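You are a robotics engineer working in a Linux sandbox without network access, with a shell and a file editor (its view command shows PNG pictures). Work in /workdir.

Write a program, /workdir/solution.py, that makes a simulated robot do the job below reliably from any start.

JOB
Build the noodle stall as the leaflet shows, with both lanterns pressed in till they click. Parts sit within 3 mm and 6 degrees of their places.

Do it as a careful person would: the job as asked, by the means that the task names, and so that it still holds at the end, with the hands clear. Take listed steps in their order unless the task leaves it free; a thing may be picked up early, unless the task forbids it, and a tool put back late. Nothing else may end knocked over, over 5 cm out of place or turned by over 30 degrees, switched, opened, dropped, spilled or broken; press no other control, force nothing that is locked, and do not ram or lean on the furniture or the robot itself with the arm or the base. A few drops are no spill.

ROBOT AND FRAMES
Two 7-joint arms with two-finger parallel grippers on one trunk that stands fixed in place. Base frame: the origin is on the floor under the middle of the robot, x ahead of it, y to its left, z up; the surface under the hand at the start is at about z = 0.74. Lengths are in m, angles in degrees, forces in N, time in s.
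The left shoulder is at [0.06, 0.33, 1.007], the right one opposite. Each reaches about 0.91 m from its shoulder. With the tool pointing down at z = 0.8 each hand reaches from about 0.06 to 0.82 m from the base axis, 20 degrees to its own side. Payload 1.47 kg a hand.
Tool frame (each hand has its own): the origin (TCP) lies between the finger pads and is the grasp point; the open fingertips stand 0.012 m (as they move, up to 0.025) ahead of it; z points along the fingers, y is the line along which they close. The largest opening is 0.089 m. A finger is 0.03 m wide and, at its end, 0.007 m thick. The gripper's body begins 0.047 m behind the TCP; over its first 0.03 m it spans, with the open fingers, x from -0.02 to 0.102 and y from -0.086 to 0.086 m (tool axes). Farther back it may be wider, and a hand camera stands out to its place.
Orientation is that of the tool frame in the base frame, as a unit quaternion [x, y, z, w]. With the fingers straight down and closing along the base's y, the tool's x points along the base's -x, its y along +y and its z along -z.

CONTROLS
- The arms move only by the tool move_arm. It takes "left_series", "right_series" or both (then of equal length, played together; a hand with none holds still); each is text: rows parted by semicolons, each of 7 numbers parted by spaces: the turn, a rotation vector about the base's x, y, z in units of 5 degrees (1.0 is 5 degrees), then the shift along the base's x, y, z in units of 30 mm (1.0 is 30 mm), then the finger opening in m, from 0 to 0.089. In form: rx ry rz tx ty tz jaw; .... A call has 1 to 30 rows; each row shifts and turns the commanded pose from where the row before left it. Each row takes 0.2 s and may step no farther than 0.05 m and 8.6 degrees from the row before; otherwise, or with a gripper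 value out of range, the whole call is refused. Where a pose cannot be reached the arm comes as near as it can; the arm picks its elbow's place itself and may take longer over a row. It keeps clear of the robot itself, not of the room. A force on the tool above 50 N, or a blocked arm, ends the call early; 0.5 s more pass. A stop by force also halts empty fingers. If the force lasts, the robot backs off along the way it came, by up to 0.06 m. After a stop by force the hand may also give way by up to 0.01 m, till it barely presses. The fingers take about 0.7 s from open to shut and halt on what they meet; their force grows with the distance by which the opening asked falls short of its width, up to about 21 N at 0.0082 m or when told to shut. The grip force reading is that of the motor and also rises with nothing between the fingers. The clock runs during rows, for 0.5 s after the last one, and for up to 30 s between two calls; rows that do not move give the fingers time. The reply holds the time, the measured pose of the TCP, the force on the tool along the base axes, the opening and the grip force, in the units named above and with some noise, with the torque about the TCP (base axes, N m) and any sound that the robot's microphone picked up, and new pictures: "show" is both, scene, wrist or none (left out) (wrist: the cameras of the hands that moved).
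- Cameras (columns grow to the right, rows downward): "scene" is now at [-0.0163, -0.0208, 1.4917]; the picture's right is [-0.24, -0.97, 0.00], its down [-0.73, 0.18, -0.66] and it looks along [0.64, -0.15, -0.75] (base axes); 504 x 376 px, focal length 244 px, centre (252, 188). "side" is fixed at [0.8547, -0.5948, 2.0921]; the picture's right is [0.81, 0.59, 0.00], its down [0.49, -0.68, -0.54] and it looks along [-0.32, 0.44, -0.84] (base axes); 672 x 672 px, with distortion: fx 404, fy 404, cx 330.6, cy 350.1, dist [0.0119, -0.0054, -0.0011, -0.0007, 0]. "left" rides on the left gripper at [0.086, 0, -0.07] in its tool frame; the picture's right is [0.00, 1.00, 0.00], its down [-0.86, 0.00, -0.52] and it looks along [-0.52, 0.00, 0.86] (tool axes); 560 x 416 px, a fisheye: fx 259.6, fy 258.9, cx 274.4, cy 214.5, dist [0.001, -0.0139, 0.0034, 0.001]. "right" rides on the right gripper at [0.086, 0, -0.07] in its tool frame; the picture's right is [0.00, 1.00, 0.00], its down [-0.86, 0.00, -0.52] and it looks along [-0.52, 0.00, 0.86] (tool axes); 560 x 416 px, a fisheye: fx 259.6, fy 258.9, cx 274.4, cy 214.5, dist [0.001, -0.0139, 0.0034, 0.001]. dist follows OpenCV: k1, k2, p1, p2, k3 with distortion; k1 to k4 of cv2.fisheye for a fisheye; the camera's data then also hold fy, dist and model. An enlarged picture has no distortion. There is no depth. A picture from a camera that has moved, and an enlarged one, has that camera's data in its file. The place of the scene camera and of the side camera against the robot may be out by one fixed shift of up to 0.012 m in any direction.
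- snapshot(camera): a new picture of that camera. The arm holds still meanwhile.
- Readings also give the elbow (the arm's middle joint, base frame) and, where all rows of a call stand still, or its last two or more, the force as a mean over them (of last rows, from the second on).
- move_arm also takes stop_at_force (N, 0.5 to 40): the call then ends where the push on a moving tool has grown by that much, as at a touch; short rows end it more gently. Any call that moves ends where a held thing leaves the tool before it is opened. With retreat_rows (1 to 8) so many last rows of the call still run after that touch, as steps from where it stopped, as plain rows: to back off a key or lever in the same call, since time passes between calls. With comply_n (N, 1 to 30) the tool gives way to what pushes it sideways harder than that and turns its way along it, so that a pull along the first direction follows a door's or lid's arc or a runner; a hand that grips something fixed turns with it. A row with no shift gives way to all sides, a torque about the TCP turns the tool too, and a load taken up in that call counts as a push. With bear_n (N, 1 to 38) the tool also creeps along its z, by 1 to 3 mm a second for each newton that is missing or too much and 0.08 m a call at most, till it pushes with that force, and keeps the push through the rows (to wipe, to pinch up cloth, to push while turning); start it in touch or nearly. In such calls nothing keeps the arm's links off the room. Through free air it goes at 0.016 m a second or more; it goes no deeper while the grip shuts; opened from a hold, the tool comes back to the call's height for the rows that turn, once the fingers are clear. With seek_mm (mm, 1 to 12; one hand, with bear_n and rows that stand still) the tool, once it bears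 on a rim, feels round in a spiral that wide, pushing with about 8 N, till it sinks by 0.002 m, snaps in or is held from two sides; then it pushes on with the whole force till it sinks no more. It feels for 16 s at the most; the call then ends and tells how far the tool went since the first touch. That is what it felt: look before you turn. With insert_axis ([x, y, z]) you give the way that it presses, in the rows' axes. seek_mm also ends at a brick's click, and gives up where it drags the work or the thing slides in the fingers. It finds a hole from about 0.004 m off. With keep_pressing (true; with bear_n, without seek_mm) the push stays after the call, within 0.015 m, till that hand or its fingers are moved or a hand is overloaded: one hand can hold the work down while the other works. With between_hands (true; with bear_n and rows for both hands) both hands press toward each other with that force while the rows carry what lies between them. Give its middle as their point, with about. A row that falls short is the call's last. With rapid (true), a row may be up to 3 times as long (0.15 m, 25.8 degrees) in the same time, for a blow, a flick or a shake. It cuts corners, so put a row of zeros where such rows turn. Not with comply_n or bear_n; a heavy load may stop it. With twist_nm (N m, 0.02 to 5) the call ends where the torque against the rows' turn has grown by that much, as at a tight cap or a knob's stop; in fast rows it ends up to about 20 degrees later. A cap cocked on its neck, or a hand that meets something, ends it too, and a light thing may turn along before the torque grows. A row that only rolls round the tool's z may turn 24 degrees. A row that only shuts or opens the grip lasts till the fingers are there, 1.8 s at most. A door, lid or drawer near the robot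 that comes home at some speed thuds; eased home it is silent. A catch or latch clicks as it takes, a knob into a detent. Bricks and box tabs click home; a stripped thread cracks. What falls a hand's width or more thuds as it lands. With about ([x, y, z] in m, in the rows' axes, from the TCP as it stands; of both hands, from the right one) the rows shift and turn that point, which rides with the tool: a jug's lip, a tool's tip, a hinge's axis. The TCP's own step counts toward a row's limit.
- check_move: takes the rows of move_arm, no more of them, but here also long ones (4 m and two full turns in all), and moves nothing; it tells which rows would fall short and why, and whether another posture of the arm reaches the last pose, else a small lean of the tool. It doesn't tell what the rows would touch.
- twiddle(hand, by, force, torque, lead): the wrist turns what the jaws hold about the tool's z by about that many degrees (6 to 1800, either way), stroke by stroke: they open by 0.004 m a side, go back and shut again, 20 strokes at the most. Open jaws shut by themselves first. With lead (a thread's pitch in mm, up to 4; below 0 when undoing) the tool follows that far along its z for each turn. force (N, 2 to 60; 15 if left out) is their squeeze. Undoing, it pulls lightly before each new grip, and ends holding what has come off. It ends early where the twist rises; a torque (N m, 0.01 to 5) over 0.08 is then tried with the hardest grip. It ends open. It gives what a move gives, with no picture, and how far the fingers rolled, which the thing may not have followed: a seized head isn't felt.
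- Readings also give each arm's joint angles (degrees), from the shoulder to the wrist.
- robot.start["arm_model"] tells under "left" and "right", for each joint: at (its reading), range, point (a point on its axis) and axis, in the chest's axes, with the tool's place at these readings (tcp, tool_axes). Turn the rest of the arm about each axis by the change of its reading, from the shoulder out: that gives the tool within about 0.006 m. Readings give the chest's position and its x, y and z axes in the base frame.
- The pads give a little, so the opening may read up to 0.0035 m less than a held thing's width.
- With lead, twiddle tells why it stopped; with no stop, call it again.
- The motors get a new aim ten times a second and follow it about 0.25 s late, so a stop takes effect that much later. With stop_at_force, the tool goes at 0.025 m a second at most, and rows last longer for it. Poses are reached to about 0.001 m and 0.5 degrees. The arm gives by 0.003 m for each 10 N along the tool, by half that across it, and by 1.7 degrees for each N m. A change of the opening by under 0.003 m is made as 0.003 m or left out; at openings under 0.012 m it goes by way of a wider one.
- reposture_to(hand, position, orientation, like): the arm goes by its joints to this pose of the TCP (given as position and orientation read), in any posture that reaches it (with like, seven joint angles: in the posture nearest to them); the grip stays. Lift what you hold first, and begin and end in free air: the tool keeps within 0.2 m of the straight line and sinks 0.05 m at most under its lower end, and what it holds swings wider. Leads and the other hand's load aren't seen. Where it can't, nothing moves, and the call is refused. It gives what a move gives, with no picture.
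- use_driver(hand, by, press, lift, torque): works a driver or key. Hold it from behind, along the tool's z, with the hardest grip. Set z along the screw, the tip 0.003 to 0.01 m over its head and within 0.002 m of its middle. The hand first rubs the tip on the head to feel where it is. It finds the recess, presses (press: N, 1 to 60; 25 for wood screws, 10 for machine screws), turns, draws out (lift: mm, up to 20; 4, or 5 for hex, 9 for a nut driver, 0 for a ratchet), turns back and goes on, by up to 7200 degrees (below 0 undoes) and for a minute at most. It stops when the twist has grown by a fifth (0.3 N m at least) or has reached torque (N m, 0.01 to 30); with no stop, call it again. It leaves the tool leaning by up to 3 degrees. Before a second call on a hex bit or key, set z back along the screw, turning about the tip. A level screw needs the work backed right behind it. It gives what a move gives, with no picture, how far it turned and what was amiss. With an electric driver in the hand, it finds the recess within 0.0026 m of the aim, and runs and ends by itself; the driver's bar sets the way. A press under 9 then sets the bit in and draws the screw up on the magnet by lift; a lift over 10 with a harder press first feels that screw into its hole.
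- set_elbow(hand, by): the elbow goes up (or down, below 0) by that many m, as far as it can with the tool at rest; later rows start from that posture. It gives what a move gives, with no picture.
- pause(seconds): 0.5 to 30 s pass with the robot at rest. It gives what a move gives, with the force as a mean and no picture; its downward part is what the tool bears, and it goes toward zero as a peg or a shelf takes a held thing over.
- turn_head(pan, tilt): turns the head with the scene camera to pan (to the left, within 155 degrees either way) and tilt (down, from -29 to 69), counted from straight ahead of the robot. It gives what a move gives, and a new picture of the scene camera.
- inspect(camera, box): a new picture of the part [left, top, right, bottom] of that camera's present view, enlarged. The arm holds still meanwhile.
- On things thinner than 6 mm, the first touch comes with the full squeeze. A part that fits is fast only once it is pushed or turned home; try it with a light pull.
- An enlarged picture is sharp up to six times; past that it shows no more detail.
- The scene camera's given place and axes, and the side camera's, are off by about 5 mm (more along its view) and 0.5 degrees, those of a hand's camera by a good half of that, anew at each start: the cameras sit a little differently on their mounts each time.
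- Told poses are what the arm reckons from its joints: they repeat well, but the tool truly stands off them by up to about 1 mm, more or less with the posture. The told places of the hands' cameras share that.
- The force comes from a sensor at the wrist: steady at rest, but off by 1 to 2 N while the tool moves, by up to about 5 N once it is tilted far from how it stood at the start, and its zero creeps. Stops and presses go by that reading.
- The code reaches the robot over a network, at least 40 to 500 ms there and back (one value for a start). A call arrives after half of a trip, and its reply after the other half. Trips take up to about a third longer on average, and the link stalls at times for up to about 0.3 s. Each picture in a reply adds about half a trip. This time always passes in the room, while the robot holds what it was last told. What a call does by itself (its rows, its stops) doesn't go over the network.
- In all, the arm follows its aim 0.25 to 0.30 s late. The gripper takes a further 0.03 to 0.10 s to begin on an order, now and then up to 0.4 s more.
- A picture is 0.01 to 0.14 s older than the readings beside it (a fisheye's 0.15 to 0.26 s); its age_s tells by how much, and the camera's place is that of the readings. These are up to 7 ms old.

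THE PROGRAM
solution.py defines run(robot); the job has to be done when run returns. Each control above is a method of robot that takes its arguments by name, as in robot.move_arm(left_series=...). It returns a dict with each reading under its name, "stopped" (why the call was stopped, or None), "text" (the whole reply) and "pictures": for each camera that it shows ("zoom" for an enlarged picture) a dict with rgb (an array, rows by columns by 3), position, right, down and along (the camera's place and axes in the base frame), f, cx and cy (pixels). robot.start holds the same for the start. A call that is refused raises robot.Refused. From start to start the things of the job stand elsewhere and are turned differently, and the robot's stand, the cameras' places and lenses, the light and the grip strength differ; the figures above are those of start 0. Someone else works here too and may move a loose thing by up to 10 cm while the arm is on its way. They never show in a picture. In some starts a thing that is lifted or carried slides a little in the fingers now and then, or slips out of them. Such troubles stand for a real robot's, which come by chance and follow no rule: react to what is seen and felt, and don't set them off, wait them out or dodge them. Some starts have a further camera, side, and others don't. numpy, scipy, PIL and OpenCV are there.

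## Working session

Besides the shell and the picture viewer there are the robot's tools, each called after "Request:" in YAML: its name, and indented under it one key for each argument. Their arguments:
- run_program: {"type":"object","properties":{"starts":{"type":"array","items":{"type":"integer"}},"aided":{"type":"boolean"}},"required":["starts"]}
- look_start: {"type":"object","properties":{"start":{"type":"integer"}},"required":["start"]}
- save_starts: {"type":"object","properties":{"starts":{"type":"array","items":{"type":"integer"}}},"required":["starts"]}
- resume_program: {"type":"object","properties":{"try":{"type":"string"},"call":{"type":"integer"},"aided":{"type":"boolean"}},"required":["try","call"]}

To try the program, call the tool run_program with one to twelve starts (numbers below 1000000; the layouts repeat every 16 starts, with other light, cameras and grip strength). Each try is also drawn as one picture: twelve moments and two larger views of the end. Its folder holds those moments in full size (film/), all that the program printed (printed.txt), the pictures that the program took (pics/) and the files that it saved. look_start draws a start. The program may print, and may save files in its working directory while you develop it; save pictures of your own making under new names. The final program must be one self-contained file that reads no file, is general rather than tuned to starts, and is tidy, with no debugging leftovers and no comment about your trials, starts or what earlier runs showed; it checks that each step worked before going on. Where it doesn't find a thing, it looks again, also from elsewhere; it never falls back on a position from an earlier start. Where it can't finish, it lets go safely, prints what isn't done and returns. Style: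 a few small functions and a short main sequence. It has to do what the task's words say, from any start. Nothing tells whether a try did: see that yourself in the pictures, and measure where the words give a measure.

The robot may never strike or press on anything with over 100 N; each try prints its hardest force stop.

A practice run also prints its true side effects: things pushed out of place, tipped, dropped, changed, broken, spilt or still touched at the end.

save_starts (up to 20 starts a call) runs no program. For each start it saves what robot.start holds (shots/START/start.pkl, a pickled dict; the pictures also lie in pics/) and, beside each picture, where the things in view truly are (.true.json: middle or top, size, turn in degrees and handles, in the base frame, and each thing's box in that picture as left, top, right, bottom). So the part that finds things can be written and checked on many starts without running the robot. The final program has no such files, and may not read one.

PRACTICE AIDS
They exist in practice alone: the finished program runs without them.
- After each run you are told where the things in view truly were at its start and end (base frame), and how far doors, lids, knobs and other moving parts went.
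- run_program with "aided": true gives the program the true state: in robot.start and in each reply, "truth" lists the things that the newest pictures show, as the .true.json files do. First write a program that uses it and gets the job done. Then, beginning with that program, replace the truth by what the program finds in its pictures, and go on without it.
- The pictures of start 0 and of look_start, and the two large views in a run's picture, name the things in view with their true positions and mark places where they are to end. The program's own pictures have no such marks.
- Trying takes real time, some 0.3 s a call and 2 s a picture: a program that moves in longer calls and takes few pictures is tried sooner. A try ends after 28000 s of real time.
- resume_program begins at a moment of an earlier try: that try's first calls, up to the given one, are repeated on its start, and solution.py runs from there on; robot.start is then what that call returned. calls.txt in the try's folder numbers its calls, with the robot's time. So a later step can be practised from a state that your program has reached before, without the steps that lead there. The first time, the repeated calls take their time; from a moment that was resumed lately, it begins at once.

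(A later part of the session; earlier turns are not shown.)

```bash
cd /workdir; cat src/a_geometry.py src/b_kit.py
```

```text
"""Build the noodle stall in the leaflet's order.

Every part has a model made of convex solids. Parts are found by their colours, measured by
fitting the model's edges to the hand cameras' pictures, and put in with guarded moves.
Lengths are in mm, angles in degrees, and poses are 4 x 4 matrices.
"""
from collections import namedtuple
from contextlib import suppress
from functools import cached_property, lru_cache
from itertools import cycle, product

import cv2
import numpy as np
from numpy.linalg import inv, norm
from scipy.spatial import ConvexHull
from scipy.spatial.transform import Rotation

X, Y, Z = np.eye(3)


class Trouble(Exception):
    """A step did not work."""


class DeadEnd(Exception):
    """Trying again will not help."""


# ---------------------------------------------------------------- poses and solids

def first(entry):
    return entry[0]


def dot(a, b):
    return (a * b).sum(-1)


def unit(v):
    return v / np.maximum(norm(v, axis=-1, keepdims=True), 1e-9)


def pose(at=(0, 0, 0), turn=(0, 0, 0)):
    """Pose from a position and a rotation vector; stacks of them give a stack of poses."""
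    at, turn = np.broadcast_arrays(np.asarray(at, float), np.asarray(turn, float))
    T = np.zeros(at.shape[:-1] + (4, 4))
    turns = Rotation.from_rotvec(turn.reshape(-1, 3).copy(), degrees=True)
    T[..., :3, :3] = turns.as_matrix().reshape(at.shape + (3,))
    T[..., :3, 3], T[..., 3, 3] = at, 1
    return T


def spins(angles):
    return pose(turn=np.multiply.outer(angles, Z))


def rotvec(T):
    return Rotation.from_matrix(T[..., :3, :3]).as_rotvec(degrees=True)


def angle(a, b):
    return np.degrees(np.arctan2(norm(np.cross(a, b), axis=-1), dot(a, b)))


def swing(a, b):
    """Rotation vector of the shortest turn from direction a to direction b."""
    return unit(np.cross(a, b) + 1e-7 * np.cross(a, X + 2 * Y)) * angle(a, b)[..., None]


def carry(T, points):
    moved = np.atleast_2d(points) @ np.swapaxes(T[..., :3, :3], -1, -2) + T[..., None, :3, 3]
    return moved[..., 0, :] if np.ndim(points) == 1 else moved


def raised(T, height):
    return pose(np.multiply.outer(height, Z)) @ T


def along_edges(edges, step):
    """Evenly spaced points on the edges, and the edges' directions there."""
    ways = edges[:, 1] - edges[:, 0]
    ends = np.cumsum(norm(ways, axis=1))
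    marks = np.arange(step / 2, ends[-1] if len(ends) else 0, step)
    i = np.searchsorted(ends, marks)
    return edges[i, 1] - unit(ways[i]) * (ends[i] - marks)[:, None], unit(ways[i])


class Solid:
    """A convex solid lofted through rings. An edge is two ends and two face normals."""

    def __init__(self, colour, *rings):
        v = np.array(rings, float)
        w = np.roll(v, -1, 1)
        sides = unit(np.cross((w - v)[:-1] + (w - v)[1:], np.diff(v + w, axis=0)))
        caps = unit(np.cross(v, w).sum(1))[:, None].repeat(v.shape[1], 1)
        faces = np.concatenate([-caps[:1], sides, caps[-1:]])
        around = np.stack([v, w, faces[:-1], faces[1:]], 2)
        lengthwise = np.stack([v[:-1], v[1:], sides, np.roll(sides, 1, 1)], 2)
        self.colour, self.corners = colour, v.reshape(-1, 3)
        self.edges = np.concatenate([around, lengthwise]).reshape(-1, 4, 3)
        self.hull = ConvexHull(self.corners)
        self.planes = np.unique(self.hull.equations.round(5), axis=0)
        self.centre = self.corners.mean(0)
        self.radius = norm(self.corners - self.centre, axis=1).max()

    def depth(self, points):
        """How far inside the solid each point lies."""
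        return -(points @ self.planes[:, :3].T + self.planes[:, 3]).max(-1)

    def hides(self, points, eye):
        outside = points @ self.planes[:, :3].T + self.planes[:, 3] + 0.3
        slope = (eye - points) @ self.planes[:, :3].T
        crossing = -outside / np.where(slope == 0, 1e-9, slope)
        return np.where(slope < 0, crossing, 0).max(1) < np.where(slope >= 0, crossing, 1).min(1)

    def mesh(self, step):
        """Points all over the surface, about this far apart."""
        points = []
        for triangle in self.corners[self.hull.simplices]:
            count = int(2 * np.ptp(triangle, axis=0).max() / step) + 1
            a, b = np.array([ab for ab in product(range(count + 1), repeat=2) if sum(ab) <= count]).T / count
            points.append(np.c_[a, b, 1 - a - b] @ triangle)
        points = np.concatenate(points)
        return points[np.unique((points / step).round(), axis=0, return_index=True)[1]]

    def skin(self, area):
        """Points strewn over the surface, one for each such area, and their normals."""
        rng = np.random.default_rng(0)
        triangles = self.corners[self.hull.simplices]
        sizes = norm(np.cross(*(triangles[:, 1:] - triangles[:, :1]).swapaxes(0, 1)), axis=1) / 2
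        i = np.searchsorted(np.cumsum(sizes), np.arange(area / 2, sizes.sum(), area))
        weights = rng.dirichlet(np.ones(3), len(i))
        return (triangles[i] * weights[..., None]).sum(1), self.hull.equations[i, :3]


class Shape:
    """Solids, with the outlines of holes and prints (marks) on their faces, and the prints' colour (ink)."""

    def __init__(self, *solids, marks=(), ink=None):
        facing = [0 * m + 0.9 * unit(np.cross(m, np.roll(m, -1, 0)).sum(0)) for m in marks]
        rims = [np.stack([m, np.roll(m, -1, 0), normal, normal], 1) for m, normal in zip(marks, facing)]
        self.solids = solids
        self.edges = np.concatenate([s.edges for s in solids] + rims)
        self.corners = np.concatenate([s.corners for s in solids])
        area = sum(s.hull.area for s in solids) / 300
        skins = [s.skin(area) for s in solids]
        self.skin, self.normals = (np.concatenate(column) for column in zip(*skins))
        self.colours = np.repeat([s.colour for s in solids], [len(p) for p, _ in skins])
        for mark in marks if ink else ():
            self.colours[((self.skin > mark.min(0) - 0.5) & (self.skin < mark.max(0) + 0.5)).all(1)] = ink

    @cached_property
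    def outline(self):
        """Points on the corners, edges and faces, close enough together that no part can pass between them."""
        sharp = self.edges[dot(self.edges[:, 2], self.edges[:, 3]) < 0.85]
        points = np.concatenate([self.corners, along_edges(sharp, 5)[0], *(s.mesh(s.radius ** 0.5) for s in self.solids)])
        return points[np.max([s.depth(points) for s in self.solids], 0) < 0.5]

    def contains(self, points):
        return any((s.depth(points) > 0).any() for s in self.solids)


def circle(radius, z, x=0, y=0):
    a = np.radians(np.arange(0, 360, 15))
    return np.c_[np.cos(a), np.sin(a), 0 * a] * radius + (x, y, z)


def oblong(dx, dy, z, x=0, y=0):
    return np.array([(-1, -1, 0), (1, -1, 0), (1, 1, 0), (-1, 1, 0)]) * (dx / 2, dy / 2, 0) + (x, y, z)


def box(colour, dx, dy, bottom, top, x=0, y=0):
    return Solid(colour, oblong(dx, dy, bottom, x, y), oblong(dx, dy, top, x, y))


def lathe(colour, *profile, x=0, y=0):
    return Solid(colour, *(circle(radius, z, x, y) for radius, z in profile))


def sheet(colour, thickness, *outline):
    """A flat piece standing across x, from its outline in (y, z)."""
    return Solid(colour, *([(x, y, z) for y, z in outline] for x in (-thickness / 2, thickness / 2)))


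def beam(colour, length, *outline):
    """A piece lying along y, from its outline in (x, z)."""
    return Solid(colour, *([(x, y, z) for x, z in outline] for y in (length / 2, -length / 2)))


# ---------------------------------------------------------------- the kit

WOOD, BROWN, BLUE, RED, TEAL, BLACK, WHITE, MAT, TABLE, KNOWN = range(10)
MAT_TOP, TABLE_TOP = -18, -27
PAIR = (-1, 1)


class Kind:
    """A sort of part. It stands on its origin and is gripped across its x axis at its hub.

    colour    what it is searched by
    bites     how far the fingertips may pass the hub, best first
    shifts    how far along y from the hub it may be gripped
    asides    how far from the middle of the pads the hub may lie
    sink      how far it goes down from meeting the stall until it is seated
    turns     the turns about z that leave it the same
    downs     its directions that can point down when it lies about, the steadiest first
    tips      directions that may point down when it is let go, for it to tip over from there
    bearer    the sort of part that it rests on, if that is not the base
    holds     other places (y, z) and directions across which it can be gripped to move it aside
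    """

    def __init__(self, name, shape, colour, hub=0, width=0, bites=(), shifts=(0,), asides=(0,), sink=12,
                 turns=(0, 180), downs=(-Z, X), tips=(), bearer=None, holds=()):
        self.name, self.shape, self.colour, self.hub, self.width = name, shape, colour, hub * Z, width
        self.bites, self.shifts, self.asides, self.holds = bites, shifts, asides, holds
        self.sink, self.bearer = sink, bearer
        self.turns, self.round = spins(turns), len(turns) > 2
        self.rests = [self.stand(self.face(down)) for down in downs]
        self.stages = [(T, T) for T in self.rests[:2]] + [(self.stand(down), self.rests[0]) for down in tips]

    def face(self, down):
        """The normal of the side on which it comes to rest when that direction is turned down."""
        planes = ConvexHull(self.shape.corners).equations
        clearance = -(planes[:, :3] @ self.shape.skin.mean(0) + planes[:, 3])
        return planes[np.argmax(planes[:, :3] @ down / clearance), :3]

    def stand(self, down):
        """Its pose on a level floor at z = 0, with that direction down and the hub over the origin."""
        T = pose(turn=swing(down, -Z)) @ pose(-self.hub)
        return raised(T, -carry(T, self.shape.corners)[:, 2].min())


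def card(colour, length, height, prints, ink=None, sides=(0,)):
    """A piece of card with prints, outlined as (z, y), on its front, which faces -x, or on both sides."""
    y, front = length / 2, pose(-2 * X, -90 * Y)
    return Shape(sheet(colour, 4, (2 - y, 0), (y - 2, 0), (y, 2), (y, height), (-y, height), (-y, 2)),
                 marks=[carry(spins(side) @ front, outline) for outline in prints for side in sides], ink=ink)


def rails(x, y, length, gap):
    return [box(WOOD, 6, length, MAT_TOP, MAT_TOP + 12.5, x + side * (gap + 6) / 2, y) for side in PAIR]


def bushing(x, y, radius):
    return lathe(WOOD, (radius, MAT_TOP), (radius, MAT_TOP + 12), x=x, y=y)


ANY = range(0, 360, 15)
STOOL = Kind("stool", Shape(lathe(WOOD, (4, 0), (5, 1), (5, 32)),
                            lathe(BLUE, (12, 32), (12, 40.4), (10.6, 42))),
             BLUE, 36.5, 24, (8, 5, 3), asides=(0, -7, 7), turns=ANY, downs=(X, Z, -Z), tips=[X + Z / 2],
             holds=[(0, 22, X), (0, 14, X), (0, 5, X)])
LANTERN = Kind("lantern", Shape(lathe(WOOD, (2.2, 0), (3, 1), (3, 12)), lathe(BLACK, (5.5, 12), (5.5, 15.5)),
                                lathe(BLACK, (3.5, 15.5), (3.5, 45.5)), lathe(BLACK, (6, 77.5), (6, 80.5)),
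                                lathe(RED, (6, 45.5), (10.3, 49), (12, 55.5), (12, 67.5), (10.3, 74), (6, 77.5))),
               RED, 61.5, 23, (10, 7, 4), asides=(0, -7, 7), turns=ANY, downs=(X,), holds=[(0, 30, X)])
POST = Kind("post", Shape(lathe(WOOD, (4.5, 0), (6, 1.5), (6, 124)), lathe(WOOD, (3.5, 124), (3.5, 134), (1.9, 136))),
            WOOD, 110, 12, (22, 10, 4), asides=(0, -7, 7, -11, 11), turns=ANY, downs=(X,), holds=[(0, 62, X), (0, 20, X)])
BLOCK = Kind("counter block", Shape(Solid(BROWN, oblong(19, 129, 0), oblong(22, 132, 1.5), oblong(22, 132, 52))),
             BROWN, 42, 22, (12, 6), (0, -15, 15))
PLANK = Kind("counter plank", Shape(box(WOOD, 36, 188, 0, 7),
                                    marks=[circle(11.5, 7), circle(6.75, 7, y=80), circle(6.75, 7, y=-80)]),
             WOOD, 3.5, 36, (7.5, 4.5), (0, -20, 20), sink=84, downs=(-Z,), bearer=POST)
POT = Kind("pot", Shape(lathe(BLACK, (10, 0), (11, 1), (11, 22)), lathe(WOOD, (12, 22), (12, 24), (3, 27)),
                        lathe(WOOD, (3, 27), (3, 31))),
           (WOOD, BLACK), 22, 24, (10, 6, 3), asides=(0, -7, 7), sink=7, turns=ANY, bearer=PLANK)
GABLE = Kind("gable beam", Shape(sheet(BROWN, 14, (-54, 16), (54, 16), (54, 27.7), (0, 50.4), (-54, 27.7)),
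                                 box(BROWN, 14, 112.4, 0, 16),
                                 *(box(BROWN, 14, 7.7, 0, 6, y=side * 60.05) for side in PAIR),
                                 *(box(BROWN, 14, 5.1, 0, 16, y=side * 66.45) for side in PAIR)),
             BROWN, 34, 14, (12, 6), (0, -12, 12), bearer=POST)
CURTAIN = Kind("curtain", Shape(box(WOOD, 5.8, 186.5, 30, 42), box(BLUE, 2, 139, 0, 30)),
               WOOD, 36, 6, (9, 5), (0, -15, 15), sink=10, turns=(0,), downs=(X, -X), bearer=GABLE)
ROOF = Kind("roof", Shape(beam(TEAL, 200, (-72, 3.6), (-72, 0), (0, 30.2), (0, 33.8)),
                          beam(TEAL, 200, (0, 33.8), (0, 30.2), (72, 0), (72, 3.6)),
                          box(BROWN, 14, 200, 30.6, 49.3), marks=[oblong(4.5, 85.2, 49.3)]),
            TEAL, 42, 14, (8, 5, 2), (0, -20, 20), sink=18, turns=(0,), downs=(-Z,), bearer=GABLE)
MENU = Kind("menu wall", card(WOOD, 136, 108, [oblong(37.3, 12.8, 0, 78.4, 17.73 * (i - 2.5)) for i in range(6)]),
            WOOD, 98, 4, (15, 8), (0, -15, 15), turns=(0,), downs=(X, -X))
WINDOW = Kind("window wall", card(WOOD, 64, 78, [oblong(13.5, 14.8, 0, z, y) for z in (33.7, 48.7, 63.7)
                                                 for y in (-15.9, 0, 15.9)], WHITE, (0, 180)),
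              WOOD, 68, 4, (15, 8), downs=(X,))
SIGN = Kind("sign", card(WHITE, 84, 42, [circle(1, 0) * (6, 7.7, 0) + (24, -26.7, 0)], RED),
            WHITE, 32, 4, (12, 6), sink=9, turns=(0,), downs=(X, -X), bearer=ROOF)

# The base and the bench round it, measured from the middle of the four post holes.
PLATE = box(WOOD, 170, 200, MAT_TOP, 0, x=-20)
BASE = Kind("base", Shape(PLATE, marks=[
    *(circle(6.2, 0, x, y) for x in (-48, 48) for y in (-80, 80)),
    *(circle(5.2, 0, -87, y) for y in (-46, 0, 46)), *(circle(3.15, 0, -87, y) for y in (-86, 86)),
    *(oblong(65.1, 4.4, 0, 5, y) for y in (-80, 80)), oblong(4.4, 137.1, 0, 48), oblong(23.2, 133.2, 0, -48)]),
    WOOD, turns=(0,), downs=(-Z,))
BENCH = Kind("bench", Shape(
    box(MAT, 327, 836, TABLE_TOP, MAT_TOP, x=-75.5),
    *(box(WOOD, 48, 8, MAT_TOP, -8, -210, y) for y in (-40, 50)),
    *rails(-163, -270, 111, 3), *rails(-115, 300, 110, 4.5), *rails(-211, 300, 68, 4.5),
    *rails(-163, 250, 50, 4.5), *rails(-163, 350, 50, 4.5),
    *(bushing(55, y, 12) for y in (-165, -225, -285, -345)), *(bushing(-5, y, 11) for y in (-165, -225, -285)),
    bushing(-5, -345, 9), bushing(-65, -345, 9),
    box(BLUE, 280, 270, TABLE_TOP, 80, 245, -490), box(WHITE, 1200, 100, TABLE_TOP, 2000, 0, -675)), MAT)
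BASE_ON_MAT = Kind("base", Shape(PLATE, *(box(MAT, 170, 40, TABLE_TOP, MAT_TOP, -20, y) for y in (-125, 125))),
                   WOOD, turns=(0,), downs=(-Z,))
LEAFLET = Kind("leaflet", Shape(beam(WHITE, 420, (0, 0), (130, 0), (125.5, 269))), WHITE, turns=(0,), downs=(-Z,))

# What is packed: in a rack (x, y, z) or loose (None).
PACKED = [(ROOF, None), (BLOCK, None), *[(GABLE, None)] * 2, *[(LANTERN, None)] * 2, *[(STOOL, None)] * 3,
          (POT, None), (PLANK, (-210, 5, -8)), (CURTAIN, (-163, -270, MAT_TOP)), (MENU, (-115, 300, MAT_TOP)),
          (SIGN, (-211, 300, MAT_TOP)), *((WINDOW, (-163, y, MAT_TOP)) for y in (250, 350)),
          *((POST, (55, y, MAT_TOP)) for y in (-165, -225, -285, -345))]

# The leaflet's steps: what goes where on the base.
STEPS = [(BLOCK, pose((-48, 0, -12))), *((STOOL, pose((-87, y, -12))) for y in (0, 46, -46)),
         (MENU, pose((48, 0, -12))), *((WINDOW, pose((5, y, -12), 90 * Z)) for y in (-80, 80)),
         *((POST, pose((x, y, -12))) for x in (48, -48) for y in (80, -80)),
         (PLANK, pose((-48, 0, 40))),
         (POT, pose((-48, 0, 40))), *((LANTERN, pose((-87, y, -12))) for y in (86, -86)),
         *((GABLE, pose((0, y, 112), 90 * Z)) for y in (80, -80)),
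         (CURTAIN, pose((-60, 0, 88))), (ROOF, pose((0, 0, 133))), (SIGN, pose((0, 0, 173.3)))]


class Thing:
    """A part, or anything else that is in the way, and where it is (None: not known)."""

    def __init__(self, kind, T=None):
        self.kind, self.shape, self.T, self.goal, self.lost = kind, kind.shape, T, None, False
        self.failed_grips = []

    @property
    def hub(self):
        return carry(self.T, self.kind.hub)

    @property
    def corners(self):
        return carry(self.T, self.shape.corners)

    def aligned(self, goal):
        """Of the poses that are as good as the goal, the one nearest to the present pose."""
        choices = goal @ (spins(np.arange(0, 360, 0.25)) if self.kind.round else self.kind.turns)
        return choices[np.argmin(norm(rotvec(inv(choices) @ self.T), axis=1))]

    def error(self, goal):
        """How far its middle is from that pose, and by how much it is turned from it."""
        offset = inv(self.aligned(goal)) @ self.T
        middle = (self.shape.corners.min(0) + self.shape.corners.max(0)) / 2
        return carry(offset, middle) - middle, norm(rotvec(offset))

    def sits(self, seat):
        """Whether it is down in that seat, as far as pictures can tell."""
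        shift, turn = self.error(seat)
        return norm(shift[:2]) < 4 and abs(shift[2]) < 2.8 and turn < 5
```

```bash
cd /workdir; cat src/c_vision.py src/d_arm.py
```

```text
# ---------------------------------------------------------------- seeing

# Colours as (log red/green, log blue/green).
PALETTE = [(WOOD, 0.35, -0.63), (WOOD, 0.38, -0.85), (BROWN, 0.56, -0.52), (BROWN, 0.85, -0.6),
           (RED, 1.7, -0.3), (BLUE, -0.55, 0.38), (TEAL, -0.75, -0.1), (BLUE, -0.25, 0.25),
           (WHITE, 0.05, -0.05), (MAT, -0.09, -0.14), (TABLE, 0.2, -0.32)]

# How far it bears out a model's colour (row) that the picture shows another (column).
AGREEMENT = np.where(np.eye(KNOWN + 1), 1.0, -1.0 * np.isin(range(KNOWN + 1), (MAT, TABLE)))
AGREEMENT[WHITE, TABLE] = 0.5


def camera_pose(picture):
    T = pose(np.array(picture["position"]) * 1000)
    axes = np.column_stack([picture[axis] for axis in ("right", "down", "along")])
    T[:3, :3] = Rotation.from_matrix(axes).as_matrix()
    return T


class View:
    """An enlarged picture (these have no distortion) with its camera's pose and what hangs before it."""

    def __init__(self, picture, T, screens=()):
        self.rgb, self.T, self.screens = picture["rgb"].astype(np.float32), T, list(screens)
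        self.f, self.centre = picture["f"], np.array([picture["cx"], picture["cy"]]) - 0.5
        self.size = np.array(self.rgb.shape[1::-1])
        self.tones = cv2.GaussianBlur(16 * np.sqrt(self.rgb + 4), (0, 0), 0.8)

    def project(self, points, camera=None):
        local = carry(inv(self.T if camera is None else camera), points)
        return local[..., :2] / np.maximum(local[..., 2:], 1) * self.f + self.centre

    def shows(self, pixels, border=0):
        return ((pixels >= border) & (pixels <= self.size - 1 - border)).all(-1)

    def on_level(self, pixels, z):
        rays = np.c_[(pixels - self.centre) / self.f, np.ones(len(pixels))] @ self.T[:3, :3].T
        return self.T[:3, 3] + rays * (z - self.T[2, 3]) / np.minimum(rays[:, 2:], -0.01)

    @cached_property
    def names(self):
        """Each pixel's colour name."""
        smooth = cv2.GaussianBlur(self.rgb, (0, 0), 1)
        light = np.log(smooth + 6) + 0.35 * (smooth / 255) ** 4
        red, blue = light[..., 0] - light[..., 1], light[..., 2] - light[..., 1]
        nearest = np.argmin([(red - r) ** 2 + (blue - b) ** 2 for _, r, b in PALETTE], 0)
        names = np.array([name for name, _, _ in PALETTE], np.uint8)[nearest]
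        bright = smooth.max(2)
        dark = bright < np.maximum(cv2.blur(bright, (25, 25)) * 0.65, np.where(names == WHITE, 70, 28))
        names[dark & np.isin(names, (WHITE, MAT, TABLE))] = BLACK
        return names

    def colours(self, known):
        """The colour names, with KNOWN where a known thing stands that is not the mat."""
        mask = np.zeros_like(self.names)
        for thing in known + self.screens:
            for solid in thing.shape.solids:
                corners = carry(thing.T, solid.corners)
                corners = corners[dot(corners - self.T[:3, 3], self.T[:3, 2]) > 15]
                if len(corners) and solid.colour != MAT:
                    hull = cv2.convexHull(self.project(corners).round().astype(np.int32))
                    alike = np.isin(self.names, (solid.colour, BLACK, TABLE) + (WOOD,) * (solid.colour == BROWN))
                    mask |= cv2.polylines(cv2.fillConvexPoly(0 * mask, hull, 1), [hull], True, 1, 4) & alike
        return np.where(mask, KNOWN, self.names)

    def contrast(self, pixels, normals, reach):
        """The strength of edges across each normal, from -reach to reach pixels."""
        line = pixels[:, None] + np.arange(-reach - 1, reach + 2)[:, None] * normals[:, None]
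        aside = normals[:, None, ::-1] * (1.5, -1.5)
        tones = sum(cv2.remap(self.tones, (line + k * aside).astype(np.float32), None, cv2.INTER_LINEAR,
                              borderMode=cv2.BORDER_REPLICATE) for k in (-1, 0, 1))
        return norm(tones[:, 2:] - tones[:, :-2], axis=2) / 6


def hidden(points, eye, things):
    """Which points these things hide from the eye."""
    result = np.zeros(len(points), bool)
    for thing in things:
        local, origin = carry(inv(thing.T), points), carry(inv(thing.T), eye)
        rays = unit(local - origin)
        for solid in thing.shape.solids:
            near = ~result & (norm(np.cross(rays, solid.centre - origin), axis=1) < solid.radius)
            if near.any() and solid.depth(origin) < 0:
                result[near] = solid.hides(local[near], origin)
    return result


def visible_edges(thing, view, others):
    """Points on the thing's edges that the view should show, and the edges' normals in the picture."""
    edges, eye = thing.shape.edges, carry(inv(thing.T), view.T[:3, 3])
    facing = dot(edges[:, 2:], unit(eye - edges[:, :1]))
    drawn = (facing.prod(1) < 0) | (facing.max(1) > 0.2) & (dot(edges[:, 2], edges[:, 3]) < 0.85)
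    points, ways = along_edges(edges[drawn], 4 * norm(eye - thing.kind.hub) / view.f)
    points, ahead = carry(thing.T, points), carry(thing.T, points + ways)
    keep = view.shows(view.project(points), 5)
    keep[keep] = ~hidden(points[keep], view.T[:3, 3], [thing] + others + view.screens)
    return points[keep], unit(view.project(ahead[keep]) - view.project(points[keep]))[:, ::-1] * (1, -1)


def nearest_edges(contrast, expected, window):
    """For each row of contrast: the offset of the edge that suits the expected one, and its strength."""
    before, peak, after = contrast[:, :-2], contrast[:, 1:-1], contrast[:, 2:]
    offsets = np.arange(peak.shape[1]) - peak.shape[1] // 2
    offsets = offsets + (0.5 * (before - after) / np.minimum(before - 2 * peak + after, -1e-6)).clip(-1, 1)
    strength = np.where((peak >= before) & (peak > after) & (peak > 2), peak / (peak + 4), 0)
    best = np.argmax(strength * np.exp(-0.5 * ((offsets - expected[:, None]) / window) ** 2), 1)
    rows = np.arange(len(best))
    return offsets[rows, best], strength[rows, best]


def best_match(contrast, jacobian, weights, spread):
    """The step within the spread that lays the most model points on edges."""
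    rng, step = np.random.default_rng(0), np.zeros(len(spread))
    chosen = np.searchsorted(np.cumsum(weights), np.linspace(0, weights.sum(), 300, endpoint=False))
    strength, jacobian = (contrast / (contrast + 6))[chosen].astype(np.float32), jacobian[chosen]
    reach = strength.shape[1] // 2
    for share, blur in ((1, 2.5), (0.35, 1.5), (0.12, 0.7)):
        smooth = cv2.GaussianBlur(strength, (0, 1), blur)
        trials = step + rng.normal(size=(3000, len(spread))) * spread * share * rng.uniform(0.1, 1.3, (3000, 1))
        columns = (trials @ jacobian.T + reach).round().clip(0, 2 * reach).astype(int)
        scores = smooth[np.arange(len(smooth)), columns].mean(1) - 0.004 * ((trials / spread) ** 2).sum(1)
        step = trials[np.argmax(scores)]
    return step


def fit(thing, views, others, spread, axes=np.eye(4), camera_spread=(0,) * 6):
    """Move the thing until its edges lie on the pictures' edges; return the share of them that do.

    spread says how far its pose may be off, in shifts along and turns about the given axes.
    With camera_spread, one correction to the views' cameras is found and applied as well.
    """
    frame = pose(thing.hub, rotvec(axes))
    spread = np.r_[spread, camera_spread].astype(float)
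    basis, spread = np.eye(12)[spread > 0], spread[spread > 0]
    total = np.zeros(len(spread))

    def motions(step):
        twist = step @ basis
        return frame @ pose(twist[:3], twist[3:6]) @ inv(frame), pose(twist[6:9], twist[9:])

    nudges = [motions(step) for step in 0.1 * np.eye(len(spread))]
    for reach in (45, 8, 6):
        jacobian, contrast = [], []
        for view in views:
            points, normals = visible_edges(thing, view, others)
            if len(points):
                pixels = view.project(points)
                jacobian.append(np.column_stack([dot(view.project(carry(move, points), view.T @ camera) - pixels,
                                                     normals) * 10 for move, camera in nudges]))
                contrast.append(view.contrast(pixels, normals, reach))
        if sum(map(len, contrast)) < 15:
            return 0.0
        weights = np.concatenate([np.full(len(rows), min(1, 100 / len(rows))) for rows in contrast])
        jacobian, contrast = np.concatenate(jacobian), np.concatenate(contrast)
        step = best_match(contrast, jacobian, weights, spread) if reach > 8 else 0 * total
        for window in (3, 2, 1.5, 1, 1):
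            offsets, strength = nearest_edges(contrast, jacobian @ step, window)
            weighted = jacobian.T * strength / (1 + ((offsets - jacobian @ step) / (0.6 * window)) ** 2) ** 2
            step = np.linalg.solve(weighted @ jacobian + np.diag(spread ** -2), weighted @ offsets - total / spread ** 2)
        move, camera = motions(step)
        total, thing.T = total + step, move @ thing.T
        for view in views:
            view.T = view.T @ camera
    return np.average((strength > 0) & (np.abs(offsets - jacobian @ step) < 1.2), weights=weights)


def measure(thing, views, others, spreads, axes=np.eye(4)):
    """Fit within the first spread; go by a wider one, and the last two views, only if that does clearly better."""
    start, best = thing.T, (-1, thing.T)
    for rank, spread in enumerate(spreads):
        if best[0] < 0.78:
            thing.T = start
            fit(thing, views[-2:] if rank else views, others, spread, axes)
            best = max(best, (fit(thing, views, others, spreads[0], axes) - 0.07 * bool(rank), thing.T), key=first)
    thing.T = best[1]
    return best[0]


def colour_fill(shape, poses, views, colours, stride=1):
    """For each pose, how well the pictures' colours bear the shape out, from -1 to 1."""
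    gain, weight = np.zeros(len(poses)), np.full(len(poses), 10 / stride)
    points, normals = carry(poses, shape.skin[::stride]), shape.normals[::stride] @ poses[:, :3, :3].swapaxes(1, 2)
    for view, names in zip(views, colours):
        pixels = view.project(points)
        facing = dot(normals, unit(view.T[:3, 3] - points)).clip(0) * view.shows(pixels)
        u, v = np.moveaxis(pixels.clip(0, view.size - 1).round().astype(int), -1, 0)
        seen = names[v, u]
        gain += dot(facing, AGREEMENT[shape.colours[::stride], seen])
        weight += dot(facing, np.where(seen == KNOWN, 0.3, 1))
    return gain / weight


def patch_pixels(names, colour, widest):
    """Pixels in patches of that colour that are no more than so many pixels wide."""
    _, labels, sizes, _ = cv2.connectedComponentsWithStats(np.isin(names, colour).astype(np.uint8))
    fitting = (sizes[:, 2:4].max(1) < widest)[labels] & (labels > 0)
    return np.argwhere(cv2.erode(fitting.astype(np.uint8), np.ones((3, 3))))[::2, ::-1]


def guesses(kind, views, colours, floor):
    """Likely poses of a loose thing, best first. floor gives the height under points (NaN: not there)."""
    rng, found, size = np.random.default_rng(0), [], np.ptp(kind.shape.corners, axis=0).max()
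    grid = size / 12 + 3
    patches = [patch_pixels(names, kind.colour, 2.5 * size * view.f / (view.T[2, 3] - floor(None)))
               for view, names in zip(views, colours)]

    def placed(rest, places):
        at = np.c_[places[:, :2], np.nan_to_num(floor(places), nan=floor(None))]
        return pose(at, places[:, 2:] * Z) @ rest

    for rest in kind.rests:
        height = floor(None) + carry(rest, kind.hub)[2]
        spots = np.concatenate([view.on_level(pixels, height)[:, :2] for view, pixels in zip(views, patches)])
        cells, counts = np.unique((spots[np.isfinite(floor(spots))] / grid).round(), axis=0, return_counts=True)
        yaws = range(0, 360, 15) if abs(rest[2, 2]) < 0.9 else [0] if kind.round else range(-90, 90, 15)
        places = np.array([(*cell * grid, yaw) for cell in cells[np.argsort(-counts)[:20000 // len(yaws)]] for yaw in yaws])
        if len(places):
            fills = colour_fill(kind.shape, placed(rest, places), views, colours, 5)
            for _ in range(12):
                place = places[np.argmax(fills)]
                fills[norm(places[:, :2] - place[:2], axis=1) < 2.5 * grid] = -2
                for share in (1, 0.5, 0.2):
                    trials = place + rng.normal(size=(200, 3)) * (grid, grid, 12) * share * (np.arange(200) > 0)[:, None]
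                    scores = colour_fill(kind.shape, placed(rest, trials), views, colours)
                    place = trials[np.argmax(scores)]
                found.append((scores.max(), placed(rest, place[None])[0]))
    return [T for fill, T in sorted(found, key=first, reverse=True) if fill > 0.15]


def ribbing(T, views):
    """How plainly the pictures show rows of tiles on the front slope of a roof in this pose."""
    points = carry(T, [(-x, y, 33.8 - 0.42 * x) for x in range(20, 65) for y in (-60, 0, 60)])
    contrasts = []
    for view in views:
        pixels, above = view.project(points), angle(view.T[:3, 3] - points, Z) < 45
        across = unit(view.project(points + T[:3, 0]) - pixels)
        contrasts.append(view.contrast(pixels, across, 0)[above & view.shows(pixels, 5)])
    return np.median(np.r_[np.concatenate(contrasts).ravel(), 0])


def best_fit(kind, poses, views, spread, least):
    """Fit from each of these poses; the best outcome, or None if too few edges bear it out."""
    trials = [Thing(kind, T) for T in poses]
    supports = [fit(trial, views, [], spread) for trial in trials]
    return trials[np.argmax(supports)].T if max(supports, default=0) > least else None


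# ---------------------------------------------------------------- the arms

DOWN = pose(turn=180 * Y)
LOOKING_JAW, WIDEST_JAW = 60, 88
STILL = [0] * 6


def fingertip(opening):
    """How far the fingertips stand ahead of the tool point."""
    return np.sqrt(55 ** 2 - (opening / 2 - 9) ** 2) - 29.9


@lru_cache(None)
def gripper(narrow, wide):
    """The room that the hand takes up, in the tool frame, while it opens from narrow to wide."""
    tip, root, solids = fingertip(narrow), fingertip(wide), []
    for side in PAIR:
        def ring(dx, outer, z):
            outer = min(wide / 2 + outer, 90)
            return oblong(dx, outer - narrow / 2, z, y=side * (outer + narrow / 2) / 2)
        solids += [Solid(BLACK, ring(31, 7, root - 45), ring(31, 7, tip - 3), ring(26, 7, tip)),
                   Solid(BLACK, ring(20, 13, root - 45), ring(20, 13, tip - 10)),
                   Solid(BLACK, ring(30, 19, root - 55), ring(30, 19, tip - 37)),
                   Solid(BLACK, ring(26, 55, -95), ring(26, 55, tip - 55), ring(26, 30, tip - 44))]
    solids += [Solid(WHITE, oblong(84, 112, -155), oblong(80, 112, -85), oblong(58, 110, -42, x=5)),
               box(BLACK, 30, 50, -122, -78, x=-46), lathe(WHITE, (48, -290), (48, -155)),
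               beam(BLACK, 34, (70, -61), (30, -115), (30, -145), (116, -100), (116, -61))]
    return Kind("hand", Shape(*solids), BLACK, downs=())


def steps_to(start, end, length, turn=6):
    """Poses on the straight way to the end, at most this far apart."""
    shift, about = end[:3, 3] - start[:3, 3], rotvec(end @ inv(start))
    count = int(max(norm(shift) / length, norm(about) / turn)) + 1
    shares = np.arange(1, count + 1)[:, None] / count
    return list(pose(start[:3, 3] + shares * shift, shares * about) @ pose(turn=rotvec(start)))


class Arm:
    """One arm with its gripper and camera. aim is the pose it was last told, T the pose it reports."""

    def __init__(self, robot, side):
        self.robot, self.side, self.load, self.drift = robot, side, None, np.eye(4)
        joints = robot.start["arm_model"][side]
        self.shoulder = (np.array(robot.start["chest position"]) + joints["point"][1]) * 1000
        self.roll_sign = np.sign(np.dot(joints["axis"][6], joints["tool_axes"][2]))
        self.turn_sign = np.sign(joints["axis"][0][2])
        self.read(robot.start)
        self.aim, self.jaw, self.bias = self.T, self.width, self.force
        self.lens = robot.start["pictures"][side]
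        self.mount, self.correction = inv(self.T) @ camera_pose(self.lens), np.eye(4)

    def read(self, reply):
        def value(name):
            return np.array(reply[f"{self.side}_{name}"], float)
        turn = Rotation.from_quat(value("orientation")).as_rotvec(degrees=True)
        self.T = self.drift @ pose(value("position") * 1000, turn)
        self.width, self.force = float(value("gripper_width")) * 1000, value("contact_force")
        self.elbow, self.joints = value("elbow") * 1000, value("joint angles")
        self.roll = self.roll_sign * self.joints[6]
        self.stopped, self.text = reply["stopped"], reply["text"]
        if self.load:
            self.load.T = self.T @ self.hold

    def posture(self, T):
        """With the elbow up: the strain of these tool poses (inf: out of reach), the roll, wrist and elbow."""
        axis = T[..., :3, 2]
        flange = T[..., :3, 3] - 247 * axis
        forearm = unit(flange - self.shoulder)
        for _ in range(5):
            offset = unit(forearm - dot(forearm, axis)[..., None] * axis)
            wrist = flange - 76 * offset
            out, reach = unit(wrist - self.shoulder), norm(wrist - self.shoulder, axis=-1)
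            up = unit(Z - out[..., 2:] * out)
            bend = np.arccos(((reach ** 2 + 351 ** 2 - 298 ** 2) / (702 * reach)).clip(-1, 1))[..., None]
            forearm = np.cos(bend + 0.22) * out - np.sin(bend + 0.22) * up
        roll = np.degrees(np.arctan2(-dot(offset, T[..., :3, 1]), dot(offset, T[..., :3, 0])))
        limits = [(reach - 590) / 48, (310 - reach) / 48, (210 - norm((wrist - self.shoulder)[..., :2], axis=-1)) / 80,
                  (45 - angle(forearm, axis)) / 20, (angle(forearm, axis) - 130) / 22]
        strain = sum(np.where(limit > 1, np.inf, 2 * limit.clip(0) ** 2) for limit in limits)
        return strain, roll, wrist, wrist - 351 * (np.cos(bend) * out - np.sin(bend) * up)

    def strain(self, T):
        strain, roll = self.posture(T)[:2]
        return strain + np.where(np.abs(roll) > 162, np.inf, ((np.abs(roll) - 120) / 40).clip(0) ** 2)

    def hand(self):
        return Thing(gripper(round(self.width), round(self.width)), self.T)

    def outline(self):
        """Points on the hand and on what it holds, in the tool frame."""
        width = round(self.width if self.load else self.jaw)
        points = gripper(width, width).shape.outline
        return np.r_[points, carry(self.hold, self.load.shape.outline)] if self.load else points

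    def rows(self, path):
        poses = np.array([self.aim, *path])
        return np.c_[rotvec(poses[1:] @ inv(poses[:-1])) / 5, np.diff(poses[:, :3, 3], axis=0) / 30]

    def series(self, rows):
        lines = (" ".join(f"{value:.5f}" for value in [*row, self.jaw / 1000]) for row in rows)
        return {f"{self.side}_series": "; ".join(lines)}

    def reaches(self, path):
        try:
            return "short" not in self.robot.check_move(**self.series(self.rows(path)))["text"]
        except self.robot.Refused:
            return False

    def send(self, rows, **options):
        self.read(self.robot.move_arm(**self.series(rows), **options))
        if self.load and self.width < self.span * 0.6:
            part, self.load, self.aim = self.load, None, self.T
            part.lost = True
            raise Trouble(f"the {part.kind.name} slipped out of the fingers")

    def follow(self, path, **options):
        """Run through the poses, one a row. Returns whether it got to the end."""
        for i in range(0, len(path), 29):
            poses = path[i:i + 29]
            self.send([*self.rows(poses), STILL], **options)
            self.aim = poses[-1]
            offset = inv(self.aim) @ self.T
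            off = max(norm(offset[:3, 3]), 2 * norm(rotvec(offset)))
            if self.stopped or off > 1.8 and not options:
                self.aim = self.T
            if self.stopped or off > 10:
                return False
        return True

    def move(self, T, length=20):
        if not self.follow(steps_to(self.aim, T, length)):
            raise Trouble(f"the {self.side} arm did not get through")

    def settle(self, T, within=0.35):
        """Move to the pose and take out what the readings say is left over."""
        self.move(T, 8)
        for _ in range(3):
            offset = inv(T) @ self.T
            if norm((self.T - T)[:2, 3]) < within and norm(rotvec(offset)) < within:
                break
            self.move(self.aim @ inv(offset), 8)
        self.bias = self.force

    def lower(self, distance, force, length):
        """Go straight down until something resists. Returns whether anything did."""
        start, height = self.aim, self.T[2, 3]
        if self.follow(steps_to(start, raised(start, -distance), length), stop_at_force=force):
            return False
        self.aim = raised(start, self.T[2, 3] - height)
        return True

    def relax(self):
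        """Give way until nothing pushes on the tool."""
        for _ in range(4):
            push = self.force - self.bias
            if norm(push) > 1.6:
                self.send([np.r_[0, 0, 0, push * 0.4 / 30], STILL])
        self.aim = self.T

    def press(self, force):
        """Push down with this force while giving way to the sides. Returns whether something clicked."""
        self.send([STILL] * 8, bear_n=force, comply_n=1.5, insert_axis=[0, 0, -1])
        clicked = "snap" in self.text or "click" in self.text
        self.relax()
        return clicked

    def seek(self, radius, force):
        """Feel round for the hole under what the hand holds, and push it down there."""
        self.send([STILL], bear_n=force, seek_mm=radius, insert_axis=[0, 0, -1])
        self.relax()

    def wiggle(self, radius):
        """Bear down lightly and go round in circles, so that pegs which can sway find their holes."""
        t = np.linspace(0, 1, 29)
        circles = carry(spins(1440 * t), X) * radius * np.minimum(1, 7 * np.minimum(t, 1 - t))[:, None]
        self.send(self.rows(pose(circles[1:]) @ self.aim), bear_n=3, insert_axis=[0, 0, -1])
        self.relax()

    def grip(self, opening):
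        self.jaw = opening
        self.send([STILL])

    def lift_elbow(self):
        shortfall = self.posture(self.T)[3][2] - self.elbow[2]
        if shortfall > 20:
            self.read(self.robot.set_elbow(hand=self.side, by=(shortfall - 8) / 1000))
            self.aim = self.T

    def twisted(self):
        return np.abs(self.joints[[0, 2, 4]]).max() > 110 or self.joints[5] < 10

    def untwist(self):
        """Change to a posture that leaves every joint room to turn. The hand must be in free air."""
        T = inv(self.drift) @ self.aim
        x, y, _ = T[:3, 3] - self.shoulder
        like = [40 + self.turn_sign * np.degrees(np.arctan2(y, x)), -35, -35, 125, -20, 80,
                self.roll_sign * self.posture(self.aim)[1]]
        with suppress(self.robot.Refused):
            self.read(self.robot.reposture_to(hand=self.side, position=(T[:3, 3] / 1000).tolist(), like=like,
                                              orientation=Rotation.from_matrix(T[:3, :3]).as_quat().tolist()))
            self.aim = self.T

    def look(self, points):
        """An enlarged picture that shows these points."""
        local = carry(inv(self.T @ self.mount), points)
        pixels = unit(local[:, :2]) * np.radians(angle(local, Z)).clip(0, 0.8)[:, None] * self.lens["f"]
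        picture = enlarge(self.robot, self.side, self.lens, pixels)
        return View(picture, self.drift @ camera_pose(picture) @ self.correction, [self.hand()])

    def correct(self, change):
        """Take it that the arm stands off its readings by this much more."""
        self.drift, self.T, self.aim = change @ self.drift, change @ self.T, change @ self.aim
        if self.load:
            self.load.T = self.T @ self.hold


class Head:
    """The head's camera. drift is how far it stands off its told pose."""

    def __init__(self, robot):
        self.robot, self.lens, self.drift = robot, robot.start["pictures"]["scene"], np.eye(4)

    def turn(self, pan):
        self.lens = self.robot.turn_head(pan=pan, tilt=48)["pictures"]["scene"]

    def look(self, points=None):
        """An enlarged picture that shows these points, or all that there is to see."""
        local = np.array([(-9, -9, 1), (9, 9, 1)]) if points is None else \
            carry(inv(self.drift @ camera_pose(self.lens)), points)
        picture = enlarge(self.robot, "scene", self.lens, local[:, :2] / local[:, 2:] * self.lens["f"])
        return View(picture, self.drift @ camera_pose(picture))

    def correct(self, change):
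        self.drift = change @ self.drift


def enlarge(robot, camera, lens, pixels):
    """The part of a camera's view round these pixels, which are counted from its centre."""
    size, centre = np.array(lens["rgb"].shape[1::-1]), np.array([lens["cx"], lens["cy"]])
    low, high = pixels.min(0) + centre, pixels.max(0) + centre
    half = np.maximum((high - low) / 2 + 10, 48).clip(0, size / 2)
    middle = ((low + high) / 2).clip(half, size - half)
    return robot.inspect(camera=camera, box=np.r_[middle - half, middle + half].astype(int).tolist())["pictures"]["zoom"]
```

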